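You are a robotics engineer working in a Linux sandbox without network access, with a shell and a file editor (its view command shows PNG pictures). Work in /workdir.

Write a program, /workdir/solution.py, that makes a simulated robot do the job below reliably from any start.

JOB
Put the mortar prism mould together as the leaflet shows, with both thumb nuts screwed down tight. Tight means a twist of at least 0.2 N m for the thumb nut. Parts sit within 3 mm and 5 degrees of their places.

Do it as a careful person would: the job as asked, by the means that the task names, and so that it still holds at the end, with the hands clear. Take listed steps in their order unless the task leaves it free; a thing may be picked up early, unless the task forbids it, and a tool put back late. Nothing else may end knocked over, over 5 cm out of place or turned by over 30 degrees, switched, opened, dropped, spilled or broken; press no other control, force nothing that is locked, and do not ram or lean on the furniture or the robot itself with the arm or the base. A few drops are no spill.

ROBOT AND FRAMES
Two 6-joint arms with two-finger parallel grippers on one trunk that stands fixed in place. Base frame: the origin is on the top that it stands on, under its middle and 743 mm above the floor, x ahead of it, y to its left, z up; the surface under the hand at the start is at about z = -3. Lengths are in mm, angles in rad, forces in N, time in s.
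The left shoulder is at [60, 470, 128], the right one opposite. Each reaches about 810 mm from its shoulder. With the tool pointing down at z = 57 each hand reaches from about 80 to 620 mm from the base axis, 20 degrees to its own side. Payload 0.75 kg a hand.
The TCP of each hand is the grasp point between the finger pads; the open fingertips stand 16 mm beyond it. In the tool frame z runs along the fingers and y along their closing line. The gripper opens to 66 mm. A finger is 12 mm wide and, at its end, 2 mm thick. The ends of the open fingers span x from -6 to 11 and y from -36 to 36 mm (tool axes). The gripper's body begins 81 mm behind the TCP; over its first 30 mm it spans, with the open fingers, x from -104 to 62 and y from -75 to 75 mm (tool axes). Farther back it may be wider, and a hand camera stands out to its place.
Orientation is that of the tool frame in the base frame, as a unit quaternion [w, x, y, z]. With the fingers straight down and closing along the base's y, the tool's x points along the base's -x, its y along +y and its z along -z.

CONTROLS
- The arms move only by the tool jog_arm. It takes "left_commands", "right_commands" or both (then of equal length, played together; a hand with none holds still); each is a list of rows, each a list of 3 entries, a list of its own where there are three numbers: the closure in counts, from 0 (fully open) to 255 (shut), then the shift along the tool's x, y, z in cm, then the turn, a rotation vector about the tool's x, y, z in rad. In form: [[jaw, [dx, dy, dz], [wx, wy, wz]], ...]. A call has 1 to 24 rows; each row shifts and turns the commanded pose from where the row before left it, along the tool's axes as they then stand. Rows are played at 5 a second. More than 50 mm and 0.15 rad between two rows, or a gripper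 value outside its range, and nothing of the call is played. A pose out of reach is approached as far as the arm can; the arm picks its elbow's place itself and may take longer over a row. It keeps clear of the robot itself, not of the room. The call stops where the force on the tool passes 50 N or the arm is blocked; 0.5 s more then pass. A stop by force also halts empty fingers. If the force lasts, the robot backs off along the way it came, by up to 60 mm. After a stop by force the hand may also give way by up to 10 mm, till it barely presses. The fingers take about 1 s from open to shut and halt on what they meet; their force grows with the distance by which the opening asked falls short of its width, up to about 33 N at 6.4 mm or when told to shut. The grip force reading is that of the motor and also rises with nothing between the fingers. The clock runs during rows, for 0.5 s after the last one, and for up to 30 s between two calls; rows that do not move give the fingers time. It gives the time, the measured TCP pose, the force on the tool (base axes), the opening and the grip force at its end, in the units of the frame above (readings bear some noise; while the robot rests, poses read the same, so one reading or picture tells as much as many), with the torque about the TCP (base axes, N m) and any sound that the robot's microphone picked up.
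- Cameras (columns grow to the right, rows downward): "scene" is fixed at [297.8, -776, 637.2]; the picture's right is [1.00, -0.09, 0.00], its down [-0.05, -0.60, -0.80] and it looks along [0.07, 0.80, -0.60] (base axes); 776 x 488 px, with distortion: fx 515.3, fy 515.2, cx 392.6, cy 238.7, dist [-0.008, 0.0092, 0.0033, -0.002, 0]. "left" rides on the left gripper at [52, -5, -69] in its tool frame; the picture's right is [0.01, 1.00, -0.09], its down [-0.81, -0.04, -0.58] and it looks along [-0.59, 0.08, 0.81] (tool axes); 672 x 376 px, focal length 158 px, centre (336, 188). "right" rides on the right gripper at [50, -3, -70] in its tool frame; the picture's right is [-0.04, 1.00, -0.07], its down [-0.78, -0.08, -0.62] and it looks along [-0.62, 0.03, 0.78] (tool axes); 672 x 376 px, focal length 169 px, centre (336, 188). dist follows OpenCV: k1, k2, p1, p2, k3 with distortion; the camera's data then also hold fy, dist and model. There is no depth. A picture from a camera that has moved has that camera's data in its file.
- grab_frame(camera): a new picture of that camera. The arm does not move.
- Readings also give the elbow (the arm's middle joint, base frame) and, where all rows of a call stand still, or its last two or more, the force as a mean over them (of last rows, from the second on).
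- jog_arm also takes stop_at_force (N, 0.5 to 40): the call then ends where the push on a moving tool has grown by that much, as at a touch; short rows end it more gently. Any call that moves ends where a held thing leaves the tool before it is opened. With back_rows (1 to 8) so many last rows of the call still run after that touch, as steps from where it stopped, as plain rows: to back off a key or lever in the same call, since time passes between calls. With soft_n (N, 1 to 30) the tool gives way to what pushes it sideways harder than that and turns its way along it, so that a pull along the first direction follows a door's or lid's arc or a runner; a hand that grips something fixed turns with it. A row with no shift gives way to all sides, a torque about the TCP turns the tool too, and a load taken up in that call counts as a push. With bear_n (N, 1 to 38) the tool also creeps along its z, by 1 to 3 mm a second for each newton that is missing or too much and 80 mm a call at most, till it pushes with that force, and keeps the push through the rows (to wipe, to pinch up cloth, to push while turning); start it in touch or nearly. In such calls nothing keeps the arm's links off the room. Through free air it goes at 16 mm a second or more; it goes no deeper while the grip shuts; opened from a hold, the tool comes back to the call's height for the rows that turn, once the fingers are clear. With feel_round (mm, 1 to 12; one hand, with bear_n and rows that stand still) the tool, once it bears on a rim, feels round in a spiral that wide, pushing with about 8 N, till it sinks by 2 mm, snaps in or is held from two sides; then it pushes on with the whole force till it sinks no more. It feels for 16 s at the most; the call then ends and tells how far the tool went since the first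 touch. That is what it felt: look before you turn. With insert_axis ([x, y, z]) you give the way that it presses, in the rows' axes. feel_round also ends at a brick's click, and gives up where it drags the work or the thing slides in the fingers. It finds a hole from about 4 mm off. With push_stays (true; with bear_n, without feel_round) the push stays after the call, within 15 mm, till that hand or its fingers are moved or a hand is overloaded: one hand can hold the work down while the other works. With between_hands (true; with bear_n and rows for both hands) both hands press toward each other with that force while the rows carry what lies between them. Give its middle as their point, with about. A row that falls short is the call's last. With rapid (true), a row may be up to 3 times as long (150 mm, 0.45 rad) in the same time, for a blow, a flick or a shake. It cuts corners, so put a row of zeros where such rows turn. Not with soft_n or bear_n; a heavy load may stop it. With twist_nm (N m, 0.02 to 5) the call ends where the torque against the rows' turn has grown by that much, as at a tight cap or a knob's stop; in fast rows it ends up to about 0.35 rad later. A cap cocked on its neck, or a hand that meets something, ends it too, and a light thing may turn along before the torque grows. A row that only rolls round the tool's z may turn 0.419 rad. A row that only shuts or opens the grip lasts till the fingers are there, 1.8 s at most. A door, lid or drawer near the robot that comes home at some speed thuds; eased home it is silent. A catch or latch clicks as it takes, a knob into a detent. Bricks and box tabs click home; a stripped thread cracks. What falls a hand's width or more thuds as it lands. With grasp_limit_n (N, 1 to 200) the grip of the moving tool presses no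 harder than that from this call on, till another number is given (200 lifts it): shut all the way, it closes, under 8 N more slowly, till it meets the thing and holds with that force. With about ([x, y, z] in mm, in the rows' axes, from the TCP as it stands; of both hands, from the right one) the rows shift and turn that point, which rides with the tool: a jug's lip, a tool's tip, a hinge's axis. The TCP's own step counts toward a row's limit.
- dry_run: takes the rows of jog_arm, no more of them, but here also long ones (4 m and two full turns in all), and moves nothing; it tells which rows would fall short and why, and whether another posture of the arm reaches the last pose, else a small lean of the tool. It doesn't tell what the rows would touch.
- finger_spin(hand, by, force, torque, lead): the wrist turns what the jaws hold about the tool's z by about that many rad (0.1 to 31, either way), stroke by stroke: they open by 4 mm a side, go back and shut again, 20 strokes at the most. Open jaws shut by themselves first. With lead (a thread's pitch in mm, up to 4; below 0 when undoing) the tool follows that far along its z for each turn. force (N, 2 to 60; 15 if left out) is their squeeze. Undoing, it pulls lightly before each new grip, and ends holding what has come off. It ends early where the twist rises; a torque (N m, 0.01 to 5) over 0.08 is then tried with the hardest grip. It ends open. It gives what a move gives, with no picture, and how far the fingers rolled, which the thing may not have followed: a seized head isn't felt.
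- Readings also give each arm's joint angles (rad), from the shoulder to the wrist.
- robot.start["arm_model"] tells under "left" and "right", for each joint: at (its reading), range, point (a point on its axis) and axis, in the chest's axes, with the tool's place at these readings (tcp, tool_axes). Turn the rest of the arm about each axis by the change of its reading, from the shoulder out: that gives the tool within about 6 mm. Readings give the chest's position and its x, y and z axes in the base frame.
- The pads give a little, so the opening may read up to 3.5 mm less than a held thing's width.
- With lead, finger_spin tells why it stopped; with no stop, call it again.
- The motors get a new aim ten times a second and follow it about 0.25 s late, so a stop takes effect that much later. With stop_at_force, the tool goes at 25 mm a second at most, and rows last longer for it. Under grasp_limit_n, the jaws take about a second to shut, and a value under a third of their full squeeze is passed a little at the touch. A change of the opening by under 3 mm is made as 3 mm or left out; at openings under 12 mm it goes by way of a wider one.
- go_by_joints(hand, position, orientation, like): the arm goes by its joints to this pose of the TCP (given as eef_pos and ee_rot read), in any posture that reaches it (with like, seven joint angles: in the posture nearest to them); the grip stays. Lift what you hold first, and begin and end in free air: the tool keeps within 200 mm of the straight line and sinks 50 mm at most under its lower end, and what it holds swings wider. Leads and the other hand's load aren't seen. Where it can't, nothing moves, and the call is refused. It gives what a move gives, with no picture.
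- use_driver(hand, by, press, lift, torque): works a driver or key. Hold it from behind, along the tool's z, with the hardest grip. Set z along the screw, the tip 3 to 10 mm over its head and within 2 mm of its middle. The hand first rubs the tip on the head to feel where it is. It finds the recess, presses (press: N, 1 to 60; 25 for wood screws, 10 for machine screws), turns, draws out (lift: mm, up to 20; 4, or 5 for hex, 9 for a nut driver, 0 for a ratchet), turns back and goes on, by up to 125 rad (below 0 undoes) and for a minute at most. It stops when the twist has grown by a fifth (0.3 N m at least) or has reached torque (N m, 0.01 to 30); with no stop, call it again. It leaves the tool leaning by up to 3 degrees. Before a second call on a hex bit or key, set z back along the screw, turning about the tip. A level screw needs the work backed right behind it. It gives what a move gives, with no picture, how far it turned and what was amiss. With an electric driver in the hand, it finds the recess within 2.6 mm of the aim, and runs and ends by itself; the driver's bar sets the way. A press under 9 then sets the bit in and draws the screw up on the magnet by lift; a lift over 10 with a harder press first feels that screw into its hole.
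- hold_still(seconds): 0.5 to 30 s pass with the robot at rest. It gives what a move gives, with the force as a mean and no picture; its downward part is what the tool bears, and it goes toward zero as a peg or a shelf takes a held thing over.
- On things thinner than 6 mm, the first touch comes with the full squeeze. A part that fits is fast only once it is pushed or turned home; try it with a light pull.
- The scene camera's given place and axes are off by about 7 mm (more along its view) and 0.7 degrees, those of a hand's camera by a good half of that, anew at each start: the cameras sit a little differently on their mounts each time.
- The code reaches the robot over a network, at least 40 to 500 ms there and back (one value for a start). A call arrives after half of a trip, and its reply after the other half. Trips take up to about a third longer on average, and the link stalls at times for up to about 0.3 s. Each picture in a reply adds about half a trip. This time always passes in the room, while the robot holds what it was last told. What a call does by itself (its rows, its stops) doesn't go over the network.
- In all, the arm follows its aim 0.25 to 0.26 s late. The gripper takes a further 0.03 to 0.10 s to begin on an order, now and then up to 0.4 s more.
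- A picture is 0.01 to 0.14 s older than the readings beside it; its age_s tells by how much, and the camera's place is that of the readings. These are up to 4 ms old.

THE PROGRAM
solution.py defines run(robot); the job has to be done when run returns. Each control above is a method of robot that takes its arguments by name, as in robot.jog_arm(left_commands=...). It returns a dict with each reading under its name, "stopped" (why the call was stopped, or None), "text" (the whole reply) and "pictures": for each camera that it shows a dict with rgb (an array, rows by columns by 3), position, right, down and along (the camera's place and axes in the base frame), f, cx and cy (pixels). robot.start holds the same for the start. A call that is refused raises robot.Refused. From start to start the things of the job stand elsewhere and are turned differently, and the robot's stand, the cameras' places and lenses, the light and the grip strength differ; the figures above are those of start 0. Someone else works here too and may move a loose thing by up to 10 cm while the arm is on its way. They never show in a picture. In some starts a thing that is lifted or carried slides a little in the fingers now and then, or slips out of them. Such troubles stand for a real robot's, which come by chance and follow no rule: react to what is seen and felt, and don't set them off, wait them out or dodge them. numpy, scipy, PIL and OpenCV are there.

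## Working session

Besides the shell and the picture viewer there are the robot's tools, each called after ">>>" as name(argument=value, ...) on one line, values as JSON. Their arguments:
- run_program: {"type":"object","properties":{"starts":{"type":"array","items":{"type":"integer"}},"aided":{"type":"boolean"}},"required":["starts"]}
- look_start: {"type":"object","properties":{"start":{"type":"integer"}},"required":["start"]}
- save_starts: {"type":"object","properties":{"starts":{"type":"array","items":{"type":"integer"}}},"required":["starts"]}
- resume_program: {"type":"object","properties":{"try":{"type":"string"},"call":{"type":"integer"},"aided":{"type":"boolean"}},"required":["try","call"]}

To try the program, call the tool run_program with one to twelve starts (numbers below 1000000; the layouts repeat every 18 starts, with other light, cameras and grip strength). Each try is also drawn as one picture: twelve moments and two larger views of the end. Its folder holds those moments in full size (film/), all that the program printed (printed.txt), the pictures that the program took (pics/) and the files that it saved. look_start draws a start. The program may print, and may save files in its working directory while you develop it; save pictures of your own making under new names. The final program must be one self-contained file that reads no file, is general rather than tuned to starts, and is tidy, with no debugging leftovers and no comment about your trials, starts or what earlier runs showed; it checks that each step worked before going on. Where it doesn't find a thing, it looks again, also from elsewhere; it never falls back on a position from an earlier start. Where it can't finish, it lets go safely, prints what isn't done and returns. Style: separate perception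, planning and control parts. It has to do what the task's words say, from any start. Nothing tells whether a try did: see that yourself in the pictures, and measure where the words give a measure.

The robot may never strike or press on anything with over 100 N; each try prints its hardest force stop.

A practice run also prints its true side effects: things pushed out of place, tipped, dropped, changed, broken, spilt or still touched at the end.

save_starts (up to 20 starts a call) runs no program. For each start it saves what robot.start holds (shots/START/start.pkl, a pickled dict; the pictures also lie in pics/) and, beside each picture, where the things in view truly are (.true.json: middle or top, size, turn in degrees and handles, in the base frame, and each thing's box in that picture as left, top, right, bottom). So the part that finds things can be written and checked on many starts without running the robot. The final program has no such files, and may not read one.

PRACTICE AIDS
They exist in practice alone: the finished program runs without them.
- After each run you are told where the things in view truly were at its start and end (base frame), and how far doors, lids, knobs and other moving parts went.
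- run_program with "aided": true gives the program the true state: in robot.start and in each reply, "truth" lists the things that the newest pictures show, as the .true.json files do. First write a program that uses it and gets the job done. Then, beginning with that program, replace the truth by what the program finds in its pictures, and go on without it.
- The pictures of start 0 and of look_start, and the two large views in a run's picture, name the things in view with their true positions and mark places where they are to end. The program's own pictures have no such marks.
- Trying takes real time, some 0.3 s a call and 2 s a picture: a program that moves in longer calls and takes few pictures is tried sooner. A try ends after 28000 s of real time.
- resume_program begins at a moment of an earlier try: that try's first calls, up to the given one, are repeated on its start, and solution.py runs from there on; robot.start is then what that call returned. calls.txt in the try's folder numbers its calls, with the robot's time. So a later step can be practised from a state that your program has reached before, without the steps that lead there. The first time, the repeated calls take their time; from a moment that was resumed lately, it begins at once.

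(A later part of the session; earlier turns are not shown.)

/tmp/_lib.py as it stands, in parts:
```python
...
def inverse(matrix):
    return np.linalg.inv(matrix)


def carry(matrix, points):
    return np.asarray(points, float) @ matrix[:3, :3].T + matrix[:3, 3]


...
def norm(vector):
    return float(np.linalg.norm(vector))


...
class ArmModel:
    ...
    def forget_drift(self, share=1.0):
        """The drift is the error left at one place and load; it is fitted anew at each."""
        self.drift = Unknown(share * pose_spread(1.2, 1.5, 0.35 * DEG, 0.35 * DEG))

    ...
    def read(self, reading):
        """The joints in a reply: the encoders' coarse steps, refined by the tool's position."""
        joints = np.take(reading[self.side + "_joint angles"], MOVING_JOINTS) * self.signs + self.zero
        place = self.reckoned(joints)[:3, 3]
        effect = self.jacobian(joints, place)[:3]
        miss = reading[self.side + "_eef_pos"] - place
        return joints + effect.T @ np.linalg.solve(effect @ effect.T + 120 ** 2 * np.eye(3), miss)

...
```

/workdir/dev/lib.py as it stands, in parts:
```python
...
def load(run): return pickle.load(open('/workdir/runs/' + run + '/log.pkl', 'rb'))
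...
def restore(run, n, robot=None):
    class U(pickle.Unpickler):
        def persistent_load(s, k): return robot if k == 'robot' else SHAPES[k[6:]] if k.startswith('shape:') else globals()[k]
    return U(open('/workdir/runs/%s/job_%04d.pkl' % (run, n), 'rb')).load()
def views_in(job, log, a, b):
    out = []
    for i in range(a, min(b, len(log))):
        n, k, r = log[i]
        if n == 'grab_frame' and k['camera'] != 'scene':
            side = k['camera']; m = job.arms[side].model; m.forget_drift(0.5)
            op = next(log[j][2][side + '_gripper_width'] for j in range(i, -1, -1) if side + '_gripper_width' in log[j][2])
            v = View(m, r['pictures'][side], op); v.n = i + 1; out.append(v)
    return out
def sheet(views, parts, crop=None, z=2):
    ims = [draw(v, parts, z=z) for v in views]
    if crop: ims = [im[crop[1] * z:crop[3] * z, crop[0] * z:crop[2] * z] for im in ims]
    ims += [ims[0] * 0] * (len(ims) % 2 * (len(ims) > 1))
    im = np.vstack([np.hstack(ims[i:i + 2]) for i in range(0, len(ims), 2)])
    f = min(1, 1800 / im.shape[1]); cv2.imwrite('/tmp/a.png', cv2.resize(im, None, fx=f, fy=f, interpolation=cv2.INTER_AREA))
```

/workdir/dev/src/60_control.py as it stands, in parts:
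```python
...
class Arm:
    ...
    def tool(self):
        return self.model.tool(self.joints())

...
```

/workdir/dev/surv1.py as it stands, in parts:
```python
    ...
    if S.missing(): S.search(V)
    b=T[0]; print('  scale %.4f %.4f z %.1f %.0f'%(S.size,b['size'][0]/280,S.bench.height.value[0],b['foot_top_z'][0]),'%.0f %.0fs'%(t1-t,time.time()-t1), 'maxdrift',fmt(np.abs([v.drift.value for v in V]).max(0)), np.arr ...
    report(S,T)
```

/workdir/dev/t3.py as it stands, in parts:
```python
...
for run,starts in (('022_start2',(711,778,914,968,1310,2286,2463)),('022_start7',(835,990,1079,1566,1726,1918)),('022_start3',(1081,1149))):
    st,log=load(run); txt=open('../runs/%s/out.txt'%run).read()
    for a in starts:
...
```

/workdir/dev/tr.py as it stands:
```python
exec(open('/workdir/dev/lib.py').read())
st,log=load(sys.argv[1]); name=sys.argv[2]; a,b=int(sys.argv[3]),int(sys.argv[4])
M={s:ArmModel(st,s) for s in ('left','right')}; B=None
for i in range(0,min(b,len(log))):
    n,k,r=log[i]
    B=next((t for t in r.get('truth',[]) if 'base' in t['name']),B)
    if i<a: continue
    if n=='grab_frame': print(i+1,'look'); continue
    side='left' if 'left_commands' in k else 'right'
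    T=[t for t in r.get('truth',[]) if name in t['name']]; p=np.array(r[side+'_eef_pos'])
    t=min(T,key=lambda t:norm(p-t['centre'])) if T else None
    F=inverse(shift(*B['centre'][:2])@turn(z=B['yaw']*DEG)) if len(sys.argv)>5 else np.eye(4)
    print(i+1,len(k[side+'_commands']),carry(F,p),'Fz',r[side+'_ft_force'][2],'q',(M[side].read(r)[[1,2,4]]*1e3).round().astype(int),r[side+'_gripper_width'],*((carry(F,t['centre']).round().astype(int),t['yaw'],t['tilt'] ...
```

```bash
cd /workdir/dev; mkdir -p keep; cp -r src keep/src_023; cat > sum.sh <<'E'
#!/bin/bash
for r in "$@"; do echo "== $r"; grep -E "ROUTE|TROUBLE|inserted|\] end|END|   left |stroke|closed" /workdir/runs/$r/out.txt | awk '/^ROUTE/{s=$0; gsub(/array\(\[[^]]*\]\)/,"",s); gsub(/\.[0-9]+/,"",s); gsub(/[ ,'"'"'()]+/," ",s); printf "\n%s:",substr(s,7); next} /\] end/{if ($3+0!=0) printf " E%s",$3; next} /not inserted/{printf " NOT%s",$3; next} /inserted/{printf " in%s",$2; next} /   left /{printf " L%s",$2; next} /stroke/{printf " S%.1f/t%s",$3-$2,$5; next} /closed/{next} {printf " <%s>",substr($0,1,90)}'; echo; done
E
chmod +x sum.sh; ./sum.sh 023_start{43,42,46,30,31}; for r in 43 42 46 30 31; do grep -E "turn |   left |height" ../runs/023_start$r/out.txt | grep -B6 "   left " | grep -E "turn|height" | awk '/turn/{printf "%s ",$4} /height/{printf "h%s ",$2}'; echo; done
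```

```text
== 023_start43

end plate 45 [ 368 -291 14] [ right 0 10 ]: in1.2 L0.91
end plate 91 [ 216 -436 14] [ right 1 0 ]: <TROUBLE 98 the end plate isn't where it was>
end plate 125 [ 300 -457 14] [ right 1 0 ]: in0.4 L0.89
thumb nut 185 [385 297 15] [ left 60 right 0 ]: in-1.2 L0.80
thumb nut 229 [362 -50 33] [ right 0 ]: in6.5 S5.7/t0.1 L0.80
thumb nut 426 [252 342 11] [ left -60 left 0 ]: in-1.5 L0.66
thumb nut 473 [479 263 19] [ left 0 ]: in6.4 S5.7/t0.2 L0.82
divider 637 [229 273 25] [ left 0 20 ]: in0.3 L0.69
divider 695 [228 229 24] [ left 0 20 ]: in-0.4 L0.79
divider 752 [232 186 24] [ left 0 20 ]: in0.4 L0.74
divider 812 [235 142 24] [ left 0 20 ]: E5.75 NOT33.0 E-4.25 NOT34.1 E-4.25 in4.6 L0.72 <END True [] 927 1264.4 real 1705>
== 023_start42

end plate 45 [ 188 -278 9] [ right 1 20 ]: in1.3 L0.86
end plate 93 [ 334 -420 9] [ right 1 0 ]: <TROUBLE 101 the end plate isn't where it was>
end plate 116 [ 345 -512 9] [ right 0 30 ]: <TROUBLE 134 the right arm was stopped in row 5 (right hand): the held thing left the tool;>
end plate 149 [ 348 -511 9] [ right 0 30 ]: in0.9 L0.88
thumb nut 199 [249 338 5] [ left -45 left 0 ]: in3.4 L0.39 <TROUBLE 243 the thumb nut didn't stay where it was put>
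thumb nut 254 [207 87 15] [ left 0 ]: in7.9 S5.7/t0.3 L0.83
thumb nut 453 [439 362 2] [ left -60 right 10 ]: in-0.9 L0.71
thumb nut 496 [114 -57 15] [ right 10 ]: in5.6 S5.7/t5.7 L0.77
divider 712 [326 275 20] [ left 0 10 ]: E5.25 NOT32.8 in-0.3 L0.85
divider 792 [327 231 20] [ left 0 20 ]: in-0.1 L0.79
divider 848 [329 188 19] [ left 0 20 ]: E3.25 in-1.1 L0.82
divider 905 [329 188 19] [ left 0 30 ]: <TROUBLE 908 the divider isn't where it was>
divider 923 [329 145 19] [ left 0 30 ]: in0.4 L0.80 <END True [] 991 1419.3 real 1903>
== 023_start46

end plate 45 [ 168 -227 14] [ right 1 10 ]: in0.5 L0.83
end plate 90 [ 402 -184 14] [ right 1 10 ]: in0.8 L0.89
thumb nut 145 [228 444 6] [ left -60 left 0 ]: in-0.3 L0.77
thumb nut 187 [266 59 34] [ left 0 ]: in6.7 S5.7/t0.5 L0.83
thumb nut 387 [508 253 7] [ left 60 right 10 ]: in-1.3 L0.80
thumb nut 435 [264 7 34 ] [ left 10 ]: in6.4 S5.7/t1.7 L0.79
divider 651 [300 354 24] [ left 0 10 ]: in-0.3 L0.74
divider 704 [298 307 24 ] [ left 0 10 ]: E-11.0 E10.25 in-0.1 L0.86
divider 757 [296 260 24] [ left 0 10 ]: in-0.6 L0.82
divider 819 [294 214 24] [ left 0 30 ]: in-0.4 L0.87 <END True [] 897 1240.9 real 1660>
== 023_start30

end plate 86 [ 360 -375 15 ] [ right 0 10 ]: in1.5 L0.88
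end plate 138 [ 259 -511 15 ] [ right 0 10 ]: NOT17.5 in0.7 L0.85
thumb nut 225 [192 332 7] [ left -45 right 0 ]: in-1.7 L0.79
thumb nut 273 [134 -72 21] [ right 0 ]: in7.8 S5.7/t0.4 L0.69
thumb nut 461 [586 131 7] [ left -52 right 0 ]: in-2.3 L0.79
thumb nut 511 [133 -71 21] [ right 0 ]: <TROUBLE 520 the thumb nut isn't where it was>
thumb nut 534 [ 102 -155 7] [ right -45 right 0 ]: in-2.3 L0.55
thumb nut 575 [ 154 -109 21] [ right 0 ]: in8.8 S5.7/t0.3 L0.77
divider 750 [315 66 23] [ right 0 20 ]: E-3.25 E-6.5 NOT37.4 in1.8 L0.57
divider 838 [312 211 24 ] [ left 0 10 right 0 10 ]: E6.25 in-2.4 L0.68
divider 884 [133 15 15 ] [ right 0 10 ]: E-2.25 NOT31.2 E4.5 NOT31.2 E6.75 NOT33.5 <TROUBLE 983 the divider doesn't go into its place> in-0.1 L0.65
divider 1023 [ 144 -267 15 ] [ right 0 10 ]: in-0.3 L0.72
divider 1079 [314 163 24] [ left 0 10 right 0 10 ]: E6.75 in-1.3 L0.70
divider 1132 [178 -34 15 ] [ right 0 10 ]: E10.75 E6.75 in0.8 L0.69
divider 1191 [313 113 24] [ left 0 10 right 0 20 ]: in0.2 L0.67
divider 1236 [177 -32 15 ] [ right 0 20 ]: E-2.75 E14.5 E3.25 NOT34.5 <TROUBLE 1282 the divider doesn't go into its place> E6.0 in-4.6 L0.83
divider 1321 [ 177 -247 15 ] [ right 0 20 ]: E7.75 NOT31.7 in-1.9 L0.63 <END True [] 1410 1728.4 real 2283>
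== 023_start31

end plate 44 [ 246 -339 15 ] [ right 0 10 ]: in0.1 L0.86
end plate 93 [ 380 -444 15 ] [ right 1 0 ]: in1.3 L0.89
thumb nut 143 [372 87 18] [ right -52 right 0 ]: <TROUBLE 170 the right arm was stopped in row 1 (right hand): the held thing left the tool;>
thumb nut 184 [364 177 19] [ left -60 right 0 ]: in-1.5 L0.66
thumb nut 231 [127 -76 21] [ right 0 ]: in6.8 S5.7/t0.1 L0.74
thumb nut 404 [ 73 -93 7] [ right 90 right -52 left 0 ]: in-0.2 L0.74
thumb nut 446 [ 143 -150 7] [ right -52 left 0 ]: in-1.5 L0.63
thumb nut 487 [150 -19 21] [ left 0 ]: in7.3 S5.7/t0.3 L0.79
divider 678 [219 87 25] [ right 0 20 ]: E5.5 in-0.8 L0.87
divider 737 [210 232 25] [ left 0 30 ]: in-0.4 L0.64
divider 798 [213 183 25] [ left 0 10 right 0 10 ]: in0.5 L0.68
divider 839 [144. -38 15 ] [ right 0 10 ]: E5.0 NOT29.6 E2.5 NOT31.2 in-4.1 L0.71
divider 960 [216 135 25 ] [ left 0 20 right 0 10 ]: in0.4 L0.72
divider 1006 [140 -40 15 ] [ right 0 10 ]: in-0.6 L0.67 <END True [] 1074 1505.2 real 2025>
0.02 -0.01 h-0.8 0.04 0.22 0.34 -0.01 -0.04 0.03 h0.8 0.29 0.33 
0.03 0.06 0.20 h0.7 0.25 0.38 -0.00 -0.04 -0.01 -0.03 0.13 0.39 
0.12 0.11 0.13 0.05 0.04 0.42 -0.02 -0.04 0.04 -0.04 -0.04 0.51 
0.04 0.03 0.04 0.10 0.07 0.54 -0.00 0.04 -0.00 0.06 0.01 0.52 
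-0.01 -0.03 -0.04 -0.05 h0.5 0.36 0.04 -0.02 0.04 0.03 h1.4 0.54 
```

View /workdir/runs/023_start42/film.png

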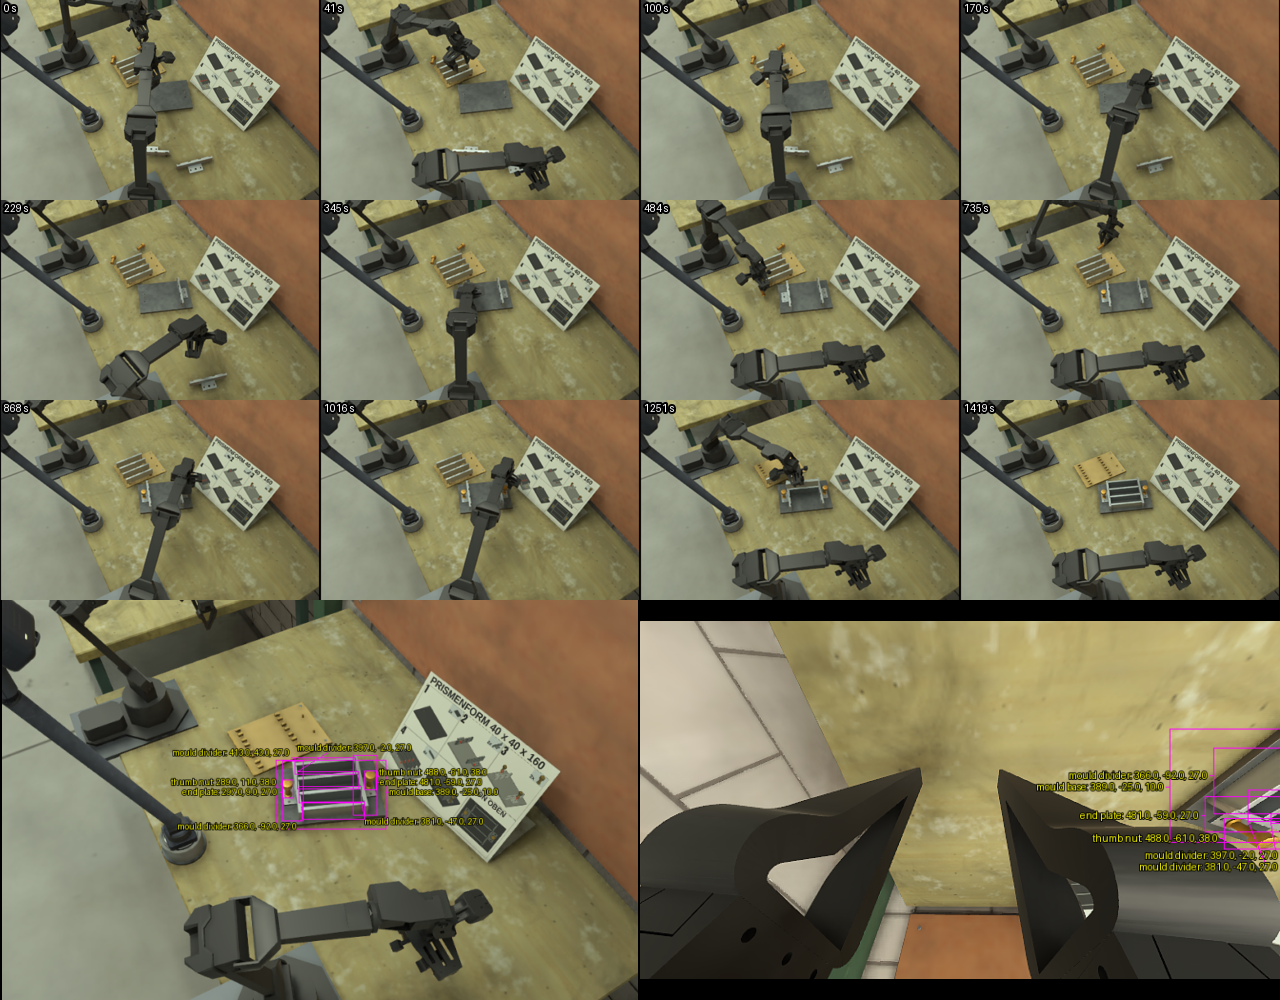

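```bash
cd /workdir/dev; python3 tr.py 023_start31 nut 160 173 | cut -c1-110; python3 tr.py 023_start42 plate 129 136| cut -c1-110; cat > t4.py <<'E'
exec(open('lib.py').read())
import re
rows=[]
for run in sys.argv[1:]:
    st,log=load(run)
    txt=open('../runs/%s/out.txt'%run).read()
    for a in map(int,re.findall(r'ROUTE divider.*?\nDELIVER divider (\d+)',txt,re.S)):
        ims=[]; job=restore(run,a); m=job.arm.model; m.forget_drift()
        for j in range(a-1,min(a+220,len(log))):
            n,k,r=log[j]
            if n=='grab_frame':
                if k['camera']=='scene': break
                side=k['camera']; q=log[j-1][2]
                if q[side+'_gripper_width']>14: break
                p=np.array(q[side+'_eef_pos']); t=min([t for t in q['truth'] if 'divider' in t['name']],key=lambda t:norm(p-t['centre']))
                pic=r['pictures'][side]; c=carry(inverse(m.tool(m.read(q))),t['centre'])
                im=cv2.resize(np.ascontiguousarray(pic['rgb'][256:376,296:376,::-1]),None,fx=1.3,fy=1.3,interpolation=cv2.INTER_CUBIC)
                cv2.putText(im,'%d t%d'%(j+1,t['tilt']),(2,12),0,.45,(0,0,255),1); cv2.putText(im,'%.0f %.0f'%(c[0],c[2]),(2,150),0,.45,(255,0,0),1); ims.append(im)
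        rows+=ims+[im*0]
    del log
rows+=[im*0]*(-len(rows)%16)
cv2.imwrite('/tmp/a.png',np.vstack([np.hstack(rows[i:i+16]) for i in range(0,len(rows),16)]))
E
python3 t4.py 023_start30
```

```text
161 look
162 24 [256.5  -2.9 107.7] Fz -1.6 q [ 662 1275 1176] 26.9 [234   0  92] -105.0 60
163 23 [141.6 -75.1 124.9] Fz -2.7 q [ 459 1644 1342] 26.9 [135 -69  96] -29.0 2
164 1 [136.1 -80.1 120.3] Fz 2.5 q [ 459 1671 1345] 26.9 [129 -74  92] -28.0 3
165 1 [135.2 -79.4 106.1] Fz 2.5 q [ 485 1691 1317] 26.9 [129 -73  77] -28.0 4
166 1 [136.4 -76.7  91.9] Fz 2.5 q [ 517 1699 1290] 26.9 [130 -71  63] -28.0 4
167 1 [135.9 -76.7  81.1] Fz 2.4 q [ 538 1712 1269] 26.9 [130 -70  52] -29.0 4
168 look
169 1 [137.3 -75.2  69.3] Fz 3.6 q [ 566 1712 1250] 27.8 [127 -67  25] -29.0 2
170 1 [137.1 -75.1  67.5] Fz 0.9 q [ 565 1717 1239] 0.0 [ 73 -92  11] -145.0 86
171 look
172 5 [137.1 -75.1  67.5] Fz 0.3 q [ 565 1717 1239] 0.0 [ 72 -93  11] -147.0 86
173 1 [136.8 -74.3  69. ] Fz -4.6 q [ 564 1716 1242] 0.0 [ 72 -93  11] -147.0 86
130 1 [ 349.2 -508.9   24.1] Fz -2.0 q [ 545 1717 1391] 10.2 [ 344 -521   14] -104.0 0
131 1 [ 349.7 -509.    24.5] Fz -8.6 q [ 543 1717 1389] 10.2 [ 344 -521   14] -104.0 0
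132 1 [ 351.9 -509.1   28.8] Fz -9.8 q [ 529 1716 1388] 10.2 [ 346 -521   18] -104.0 1
133 1 [ 351.9 -509.3   33.5] Fz -11.2 q [ 519 1713 1400] 10.2 [ 346 -521   23] -104.0 1
134 6 [ 350.2 -509.1   79.5] Fz 0.2 q [ 434 1662 1542] 0.0 [ 346 -521   14] -106.0 0
135 look
136 5 [ 350.3 -509.1   79.5] Fz 0.0 q [ 434 1662 1542] 0.0 [ 346 -521   14] -106.0 0
```

View /tmp/a.png

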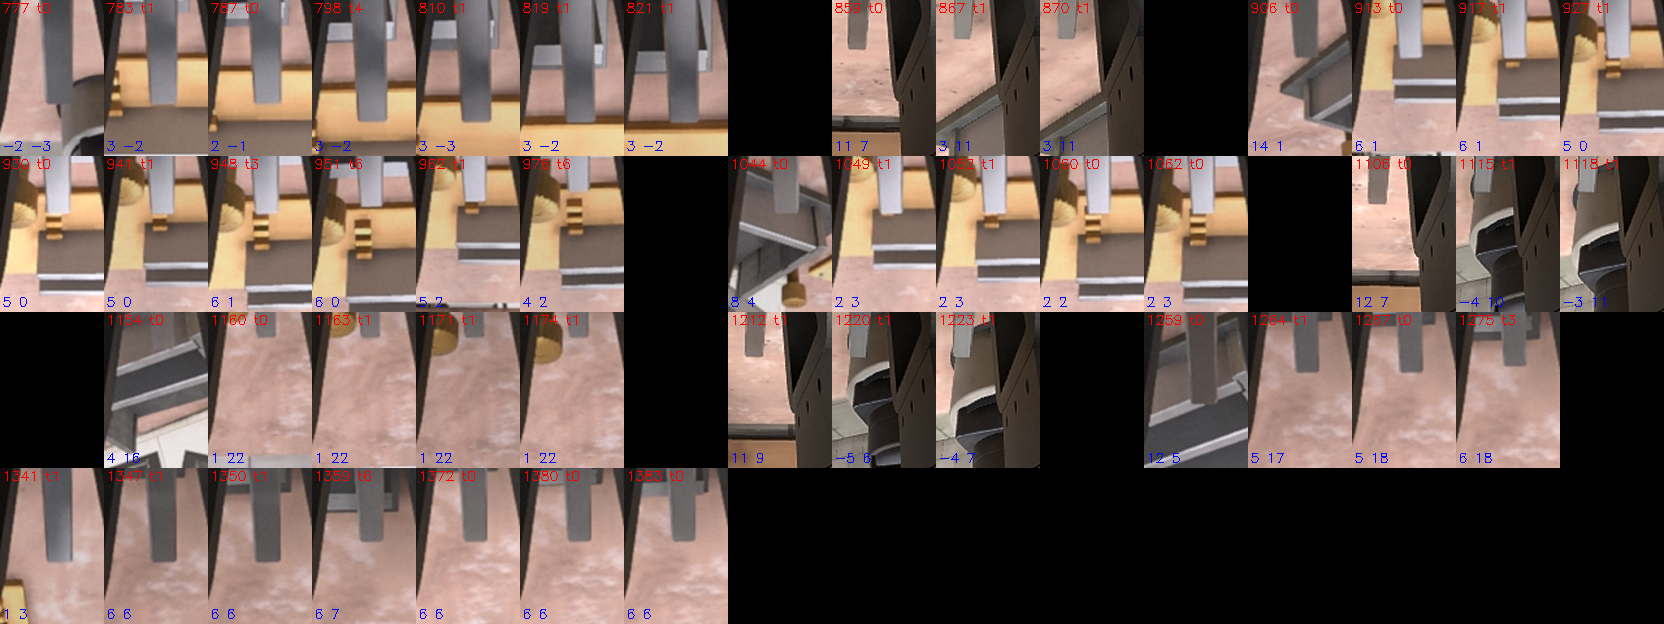

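```bash
cd /workdir/dev; ls; cat build.sh; wc -l src/*
```

```text
aided.py
an2.py
an3.py
an4.py
an5.py
an6.py
bench.py
brief.sh
build.sh
cache0.py
col0.py
data.py
devhooks.py
devrun.py
dims.py
div0.py
e1.py
edit.py
err.py
exp1.py
exp2.py
exp3.py
exp_div.py
explib.py
fing.py
fing2.py
fit0.py
fit_005_start18.pkl
fit_005_start7.pkl
fit_005_start9.pkl
gam.py
jl.py
jl2.py
keep
layouts.py
lead0.py
lead1.py
lib.py
mont2.py
montage.py
mv.py
nut0.py
nut1.py
nut2.py
nut3.py
off1.py
off2.py
plan0.py
plot.py
rect.py
src
sum.sh
surv0.py
surv1.py
t1.py
t2.py
t3.py
t4.py
t5.py
t6.py
t7.py
t8.py
top0.py
tr.py
vis0.py
#!/bin/bash
# usage: build.sh [extra files...]
cd /workdir/dev; cat src/*.py "$@" > ../solution.py; python3 -m py_compile ../solution.py
    98 src/00_head.py
   213 src/10_shapes.py
   216 src/20_model.py
   298 src/30_view.py
   115 src/35_search.py
   319 src/40_scene.py
   220 src/50_plan.py
   228 src/60_control.py
   378 src/70_job.py
  2085 total
```

```bash
cd /workdir/dev; cat src/70_job.py; cat devrun.py
```

```text
# ======================================================================================
# The job
# ======================================================================================

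MOST_TROUBLES = 25
MOST_MISSES = 3                                        # before a part is set down and taken anew
HOME = {PLATE: 3.2, DIVIDER: 7.0, NUT: 11.0}           # a part that rests less high over its seat is in it
TIGHT = 0.26                                           # N m beyond the wrist's friction


def is_tight(torques):
    """The readings scatter: it takes two that are high enough, or one that is well so."""
    return sum(int(torque > TIGHT) + int(torque > 1.3 * TIGHT) for torque in torques) > 1


class Job:
    def __init__(self, robot):
        self.robot = robot  # DEV
        self.arms = {side: Arm(robot, side) for side in ("left", "right")}
        self.scene = Scene()
        self.planner = Planner(self.scene, {side: arm.model for side, arm in self.arms.items()})
        self.arm = self.arms["left"]         # the one at work
        self.move = None                     # by which it holds its load
        self.misses = 0                      # how often that load didn't go in
        self.finger_sightings = []

    # ---- getting about

    def travel(self, arm, joints):
        for posture in self.planner.path(arm.model, arm.joints(), joints, arm.opening(), arm.load):
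            arm.swing(posture)
            say('       swung', arm.side, posture, fmt(six(arm.tool())))  # DEV

    def park(self, arm):
        joints = arm.model.solve(shift(290, math.copysign(540, arm.model.shoulder[1]), 210) @ down())
        if joint_distance(arm.joints(), joints) > 40:
            self.travel(arm, joints)

    def use(self, side):
        """Get the other arm out of the way of this one."""
        for arm in self.arms.values():
            if arm.side != side:
                self.park(arm)
        self.arm = self.arms[side]
        return self.arm

    def over(self, tool):
        return shift(z=self.planner.headroom(self.arm.model, tool)) @ tool

    def hover(self, tool):
        self.arm.model.forget_drift()
        self.travel(self.arm, self.arm.model.joints_for(self.over(tool)))

    def rise(self, carefully):
        top = self.over(self.arm.tool())
        self.arm.lift(carefully)
        self.arm.slide(top)

    # ---- looking

    def picture_of(self, target, height, yaw, aside=0.0):
        """A picture of a place by the arm at work, in a list that is empty if it can't get there."""
        joints = self.planner.viewpoint(self.arm.model, np.array(target, float), height, yaw, aside)
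        if joints is None:
            return []
        if not self.arm.load:
            self.arm.choose_opening(FULL_OPENING)
        self.travel(self.arm, joints)
        return [self.arm.picture()]

    def views_of(self, target, height, yaws):
        """Look at a place with the arm that holds something, or else the nearer one."""
        if not self.arm.load and abs(target[1]) > 40:
            self.use("left" if target[1] > 0 else "right")
        return [self.arm.view_of(picture) for yaw in yaws for picture in self.picture_of(target, height, yaw, 70)]

    def survey(self, variation):
        """Look over the whole bench with both hands; find the arms' errors and all things."""
        scene, pictures = self.scene, defaultdict(list)
        for (side, sign), (x, y, height, yaw) in itertools.product((("left", 1), ("right", -1)), SURVEY):
            pictures[self.use(side)] += self.picture_of((x, sign * y, 0), height + 30 * abs(variation), sign * yaw + variation / 2)
        self.finger_sightings = self.finger_sightings or [fit_mount(arm.model, pictures[arm], arm.opening()) for arm in pictures]
        views = [arm.view_of(picture) for arm in pictures for picture in pictures[arm]]
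        scene.establish(views, self.finger_sightings)
        self.hunt(views, np.mean([part.middle() for part in scene.parts if not part.held] or [(300, 0, 0)], 0))

    def hunt(self, views, about):
        """Look for missing parts from ever more places, till all are found."""
        scene = self.scene
        for radius in (200, 300, 450, 800):
            if not scene.missing() or scene.base not in scene.parts:
                return
            for yaws in ((-1.5, 0.1), (0.8, -0.8), (-0.1, 1.5)):
                views += self.views_of(scene.least_seen(views, about), 210, yaws)
            self.search(views, about, radius)
        if scene.missing():
            scene.parts = [part for part in scene.parts if part.held]
            raise Trouble("a part isn't to be found")

    def search(self, views, about, radius):
        scene = self.scene
        scene.review(views)
        if scene.base in scene.parts and scene.missing():
            for names, tumbled in (((PLATE, DIVIDER), False), ((PLATE, DIVIDER), True), ((NUT,), True)):
                scene.search(views, names, tumbled, partial(near_on_bench, about, radius))
            scene.review(views)
        for view in views[-4:]: note('around', view, scene)  # DEV

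    def look_around(self, about, height=225):
        """Bring what is known up to date round a place."""
        about = np.r_[about[:2], 10]
        views = self.views_of(about, height, (-2.3, -0.8, 0.4, 1.9))
        self.search(views, about, 220)
        self.hunt(views, about)

    def see_load(self):
        """Look how the load lies in the hand now."""
        view, part = self.arm.look(), self.arm.load
        part.place(self.arm.model, part.pose(), IN_HAND)
        if part.name == DIVIDER and abs(self.scene.follow_end(view, part, False)) > 6:
            self.misses += 2
        mark = self.scene.refit([view], part)
        note('load', view, self.scene, '%.2f' % mark, fmt(part.error.value), self.arm.opening())  # DEV
        return view

    def take_bearings(self, views):
        """Find how the hand stands to the mould."""
        base = self.scene.base
        base.place(base.parent, base.local(), PLAY[BASE])
        mark = self.scene.refit(views, base)
        note('bearings', views[-1], self.scene, '%.2f' % mark, fmt(base.error.value), fmt(self.arm.model.drift.value))  # DEV
        if mark < 0.3:
            raise Trouble("the base isn't where it was")

    # ---- handling

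    def reach(self, move):
        """Bring the open fingers round a part, looking at it on the way."""
        arm, part, views = self.use(move.side), move.part, []
        arm.choose_opening(approach_opening(part))
        self.hover(part.pose() @ move.grasp)
        for height, across, within in ((34, 3.0, 4.0), (0, 0.9, 1.5)):
            views.append(arm.look())
            if part.fitted:
                self.take_bearings(views)
            mark = self.scene.refit(views, part)
            note('pick', views[-1], self.scene, '%.2f' % mark, fmt(part.error.value), fmt(arm.model.drift.value))  # DEV
            if mark < SEEN:
                raise Trouble(f"the {part.name} isn't where it was")
            if arm.settle(shift(z=height) @ part.pose() @ move.grasp, across=across, within=within) > 7:
                raise Trouble(f"the fingers don't get down to the {part.name}")

    def grip(self, part):
        self.arm.set_opening(0)
        if abs(self.arm.opening() - GRIP_WIDTH[part.name] * part.size) > 3.5:
            raise Trouble(f"the fingers missed the {part.name}")

    def pick(self, move):
        self.reach(move)
        self.grip(move.part)
        say('   closed', self.arm.opening(), GRIP_WIDTH[move.part.name] * move.part.size, fmt(difference(move.part.pose() @ move.grasp, self.arm.tool())))  # DEV
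        offset = difference(inverse(self.arm.tool()) @ move.part.pose() @ move.grasp, np.eye(4))
        move.part.place(self.arm.model, twist(offset * (1, 0, 1, 0, 1, 0)) @ inverse(move.grasp), IN_HAND)
        self.arm.load, self.move, self.misses = move.part, move, 0
        self.rise(16 if move.part.name == DIVIDER else 8)
        self.see_load()

    def lower(self, place):
        """Tells whether the load came to rest in the place."""
        home = HOME[self.arm.load.name] if place.entry else 10.0
        return self.arm.insert(place_pose(place), self.arm.load.pose(), place.entry, home) < home

    def lower_into_grooves(self, place):
        """An end that catches tips the divider in the fingers. That isn't felt, so the camera looks for it."""
        arm, part = self.arm, self.arm.load
        for depth in (4, 10, math.inf):
            left = arm.insert(place_pose(place), part.pose(), place.entry, HOME[DIVIDER], depth, guided=depth > 10)
            if left < HOME[DIVIDER]:
                return True
            if drop := self.scene.follow_end(arm.look(), part, True):
                part.place(arm.model, part.pose() @ shift(math.copysign(1.7, drop * part.pose()[0, 0])), SIDEWAYS)
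            if drop or left > place.entry - depth:
                return False

    def put(self, place):
        """Lower the load into a place, and keep hold of it."""
        arm, part = self.arm, self.arm.load
        self.hover(place_pose(place) @ inverse(part.pose()))
        for heights in ((22, 8), (8,), (8,)):
            views = []
            for height in heights:
                arm.settle(shift(z=place.entry + height) @ place_pose(place), part.pose(), across=2.0, within=0.3 * height)
                views.append(self.see_load())
                if place.parent is self.scene.base:
                    self.take_bearings(views)
            if self.lower_into_grooves(place) if part.name == DIVIDER and place.entry else self.lower(place):
                say('   inserted %.1f' % arm.miss(place_pose(place), part.pose())[0])  # DEV
                return
            say('   not inserted %.1f' % arm.miss(place_pose(place), part.pose())[0])  # DEV
            arm.lift(place_pose(place)[2, 3] + place.entry + 6 - carry(arm.tool(), part.outline())[:, 2].min(), part.pose())
            self.misses += 1
            if self.misses >= MOST_MISSES or not place.entry:
                break
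        raise Trouble(f"the {part.name} doesn't go into its place")

    def release(self, place):
        """Count the load as standing in a place from now on."""
        part, self.arm.load = self.arm.load, None
        height = (self.arm.tool() @ part.pose() - place_pose(place))[2, 3] * (part.name == NUT and place.entry > 0)
        part.place(place.parent, shift(z=height) @ place.local, FLAT)
        self.scene.register(part)

    def let_go(self, part):
        """Open the fingers, rise, and see that the part stays where it is."""
        scene, seat = self.scene, part.seat
        self.arm.set_opening(approach_opening(part))
        self.rise(6)
        view = self.arm.look()
        if part.fitted:
            self.take_bearings([view])
        mark = agreement([view], part, scene.parts) if part.fitted else scene.refit([view], part)
        say('   left %.2f' % mark, fmt(part.error.value), truth_of(self, part))  # DEV
        scene.register(part)
        if mark < SEEN or part.seat != seat:
            raise Trouble(f"the {part.name} didn't stay where it was put")

    def turn_nut(self, start, end, stride, friction):
        """One stroke. It ends where the nut holds against it, and then gives the torques of the last strides."""
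        torques = []
        for angle in np.linspace(start, end, 1 + math.ceil((end - start) / stride))[1:]:
            torque = self.arm.roll(angle) - friction
            say('     turn %.1f torque %.2f' % (angle, torque), self.arm.reading[self.arm.side + '_eef_pos'], self.arm.reading[self.arm.side + '_ft_force'], self.arm.opening())  # DEV
            torques = (torques + [torque]) * bool(torque > TIGHT / 2)
            if len(torques) > 2 or is_tight(torques):
                break
        return torques

    def screw(self, nut):
        """Turn the nut between the fingers down its stud, stroke by stroke, till it is tight.

        Near the end the strides are short, since pads that slip for long walk off the head.
        """
        arm, seat = self.arm, seats(self.scene.base, NUT)[nut.seat]
        attitude, start, end = self.planner.stroke(arm.model, nut)
        rubbing = 0.5 * math.sin(lean(attitude))           # N m with which leaning pads rub on the head
        say('   stroke', start, end, 'tilt %.1f' % (180 - lean(attitude) / DEG))  # DEV
        frictions, unseen, stalls = [], math.inf, 0
        for turned in np.arange(0, 12 * 2 * math.pi, end - start):
            arm.set_opening(approach_opening(nut) - 5)
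            frictions.append(arm.roll(start))
            if unseen > 4:
                self.take_bearings([arm.look()])
                unseen = 0.0
                say('     height %.1f' % height_over(nut, seat), truth_of(self, nut))  # DEV
            height = np.clip(height_over(nut, seat), 0, 8)
            head = carry(place_pose(seat), (0, 0, height + nut.size * (NUT_TOP + HEAD_BOTTOM) / 2))
            arm.settle(shift(*head) @ attitude, shift(z=9 - 0.7 * height), across=0.7)
            self.grip(nut)
            if turned < 10:
                arm.bear_down()
            torques = self.turn_nut(start, end, 3.0 if height > 3.5 and turned < 20 else 0.25, np.median(frictions) + rubbing)
            unseen, stalls = unseen + end - start, (stalls + 1) * bool(torques)
            if height < 4 and (is_tight(torques) or stalls > 4):
                nut.tight = True
                return
            if stalls > 4:
                break
        raise Trouble("the thumb nut doesn't get tight")

    # ---- the order of the work

    def fetch(self, name):
        """Pick up that loose part of this name which has the easiest way to a seat."""
        planner, goals = self.planner, self.scene.free_seats(name)
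        _, moves = min((planner.route(part, planner.holds(part, Place(part.parent, part.local(), 0)), goals)
                        for part in self.scene.loose(name)), key=lambda route: route[0])
        if not moves:
            raise Trouble(f"no hand can bring a {name} to its place")
        say('ROUTE', name, self.robot.n, moves[0].part.middle(), [(m.side, m.kind, place_pose(m.place)[:3, 3].round()) for m in moves])  # DEV
        self.pick(moves[0])

    def deliver(self, direct=True):
        """Take the load to its seat, or to a stop on the way there."""
        side, kind, part, grasp, _ = self.move
        slip = part.pose() @ grasp
        direct = direct and self.misses < MOST_MISSES and norm(slip[:3, 3]) < 18 and norm(rotation_vector(slip)) < 15 * DEG
        _, moves = self.planner.route(part, {(side, kind): (0.0, grasp)}, self.scene.free_seats(part.name), direct)
        if not moves:
            raise Trouble(f"there is no place for the {part.name}")
        say('DELIVER', part.name, self.robot.n, [(m.side, m.kind, place_pose(m.place)[:3, 3].round()) for m in moves])  # DEV
        self.put(moves[0].place)
        self.release(moves[0].place)
        if part.name == NUT and part.fitted:
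            self.screw(part)
        self.let_go(part)

    def tighten(self, nut):
        holds = self.planner.holds(nut, Place(nut.parent, nut.local(), STUD_TOP))
        if not holds:
            raise Trouble("no hand can reach the thumb nut")
        key = min(holds, key=lambda key: holds[key][0])
        self.reach(Move(*key, nut, holds[key][1], None))
        self.screw(nut)
        self.let_go(nut)

    def slack_nuts(self):
        return [nut for nut in self.scene.named(NUT) if nut.fitted and not nut.tight]

    def undone(self):
        """The parts that aren't yet as the leaflet shows, in its order."""
        return [name for name, count in KIT.items()
                for _ in range(count - sum(part.fitted and (part.tight or name != NUT) for part in self.scene.named(name)))]

    def step(self):
        if self.arm.load:
            self.deliver()
        elif self.undone()[0] == NUT and self.slack_nuts():
            self.tighten(self.slack_nuts()[0])
        else:
            self.fetch(self.undone()[0])

    def back_off(self):
        """After trouble, get the hand clear. Gives the place where it was."""
        arm, place = self.arm, self.arm.tool()[:3, 3]
        load, arm.load = arm.load, None
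        arm.play([arm.joints() + arm.idle_lead] * 5)
        if load and abs(arm.opening() - GRIP_WIDTH[load.name] * load.size) < 4:
            arm.load = load
        elif load:
            self.scene.parts.remove(load)
        if not arm.load and arm.jaw == 255 and arm.opening() > 3:
            arm.set_opening(arm.opening() + 12)
        if place[2] < 110:
            self.rise(6)
        return place

    def work(self):
        """Go on step by step, and look again after each trouble. Tells whether the job is done."""
        troubles, shaken = 0, False
        for _ in range(200):
            try:
                if shaken and self.scene.base in self.scene.parts:
                    self.look_around(self.back_off())
                shaken = False
                save(self, 'step')  # DEV
                if self.scene.base not in self.scene.parts:
                    self.survey(math.sin(2.0 * troubles))
                    report(self)  # DEV
                elif self.undone():
                    self.step()
                else:
                    self.look_around(self.scene.base.middle(), 250)
                    if not self.undone():
                        return True
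            except Trouble as trouble:
                print(f"Trouble: {trouble}.")
                say('TROUBLE', self.robot.n, trouble); report(self)  # DEV
                troubles, shaken = troubles + 1, True
                self.planner.variation = troubles
                if troubles > MOST_TROUBLES:
                    break
        return False

    def stand_back(self):
        """Set down what is still held, and take both hands away."""
        steps = [self.back_off] + [partial(self.deliver, False)] * bool(self.arm.load)
        for step in steps + [partial(self.park, arm) for arm in self.arms.values()]:
            try:
                step()
            except Trouble as trouble:
                print(f"Trouble: {trouble}.")


def run(robot):
    job = Job(robot)
    done = job.work()
    job.stand_back()
    print("The mould is put together." if done else "Not done: " + ", ".join(job.undone() or ["the last check"]) + ".")
def _truth(job):
    if 'truth' not in job.robot.start: return []
    return job.robot.grab_frame(camera='scene').get('truth', [])
def truth_of(job, part):
    T = [t for t in job.robot.last.get('truth', []) if t['name'].endswith(part.name)]
    if not T: return ''
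    t = min(T, key=lambda t: norm(part.middle() - t['centre'])); return (t['centre'], t['yaw'], t['tilt'])
def report(job):
    for t in _truth(job):
        ps = [p for p in job.scene.parts if t['name'].endswith(p.name) and not p.held]
        d = min([norm(carry(p.matrix(), {BASE: (0, 0, 2), PLATE: (-8.6, 0, 20)}.get(p.name, p.shape.middle)) - t['centre']) for p in ps] + [999])
        if d > 11 and t['name'] != 'leaflet': say('   truth differs %.0f' % d, t['name'], t['centre'], t['yaw'], t['tilt'])
class _P(pickle.Pickler):
    def persistent_id(s, o):
        if isinstance(o, type) and globals().get(o.__name__) is o and o.__module__ == Job.__module__: return o.__name__
        if isinstance(o, Spy): return 'robot'
        if isinstance(o, Shape):
            for k, v in SHAPES.items():
                if v is o: return 'shape:' + k
def save(job, tag):
    fs = job.finger_sightings; job.finger_sightings = []
    with open('job_%04d.pkl' % job.robot.n, 'wb') as f: _P(f).dump(job)
    job.finger_sightings = fs; say('SAVED', job.robot.n, 't=%.0f' % job.robot.t, 'real %.0f' % (time.time() - _t0))
def restore(path, robot):
    class U(pickle.Unpickler):
        def persistent_load(s, k): return robot if k == 'robot' else SHAPES[k[6:]] if k.startswith('shape:') else globals()[k]
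    return U(open(path, 'rb')).load()
_t0 = time.time(); RESUME = '/workdir/runs/017_start2/job_0647.pkl'; MOST_TROUBLES = 6
def run(robot):
    robot = Spy(robot); resume = robot.start['t'] > 1
    try:
        job = restore(RESUME, robot) if resume else Job(robot)
        if resume: robot.n = int(RESUME[-8:-4])
        done = job.work(); job.stand_back()
        say('END', done, job.undone(), robot.n, robot.t, 'real %.0f' % (time.time() - _t0)); print('END', done, job.undone())
    except Exception:
        import traceback; say(traceback.format_exc()); raise
    finally: robot.dump()
```

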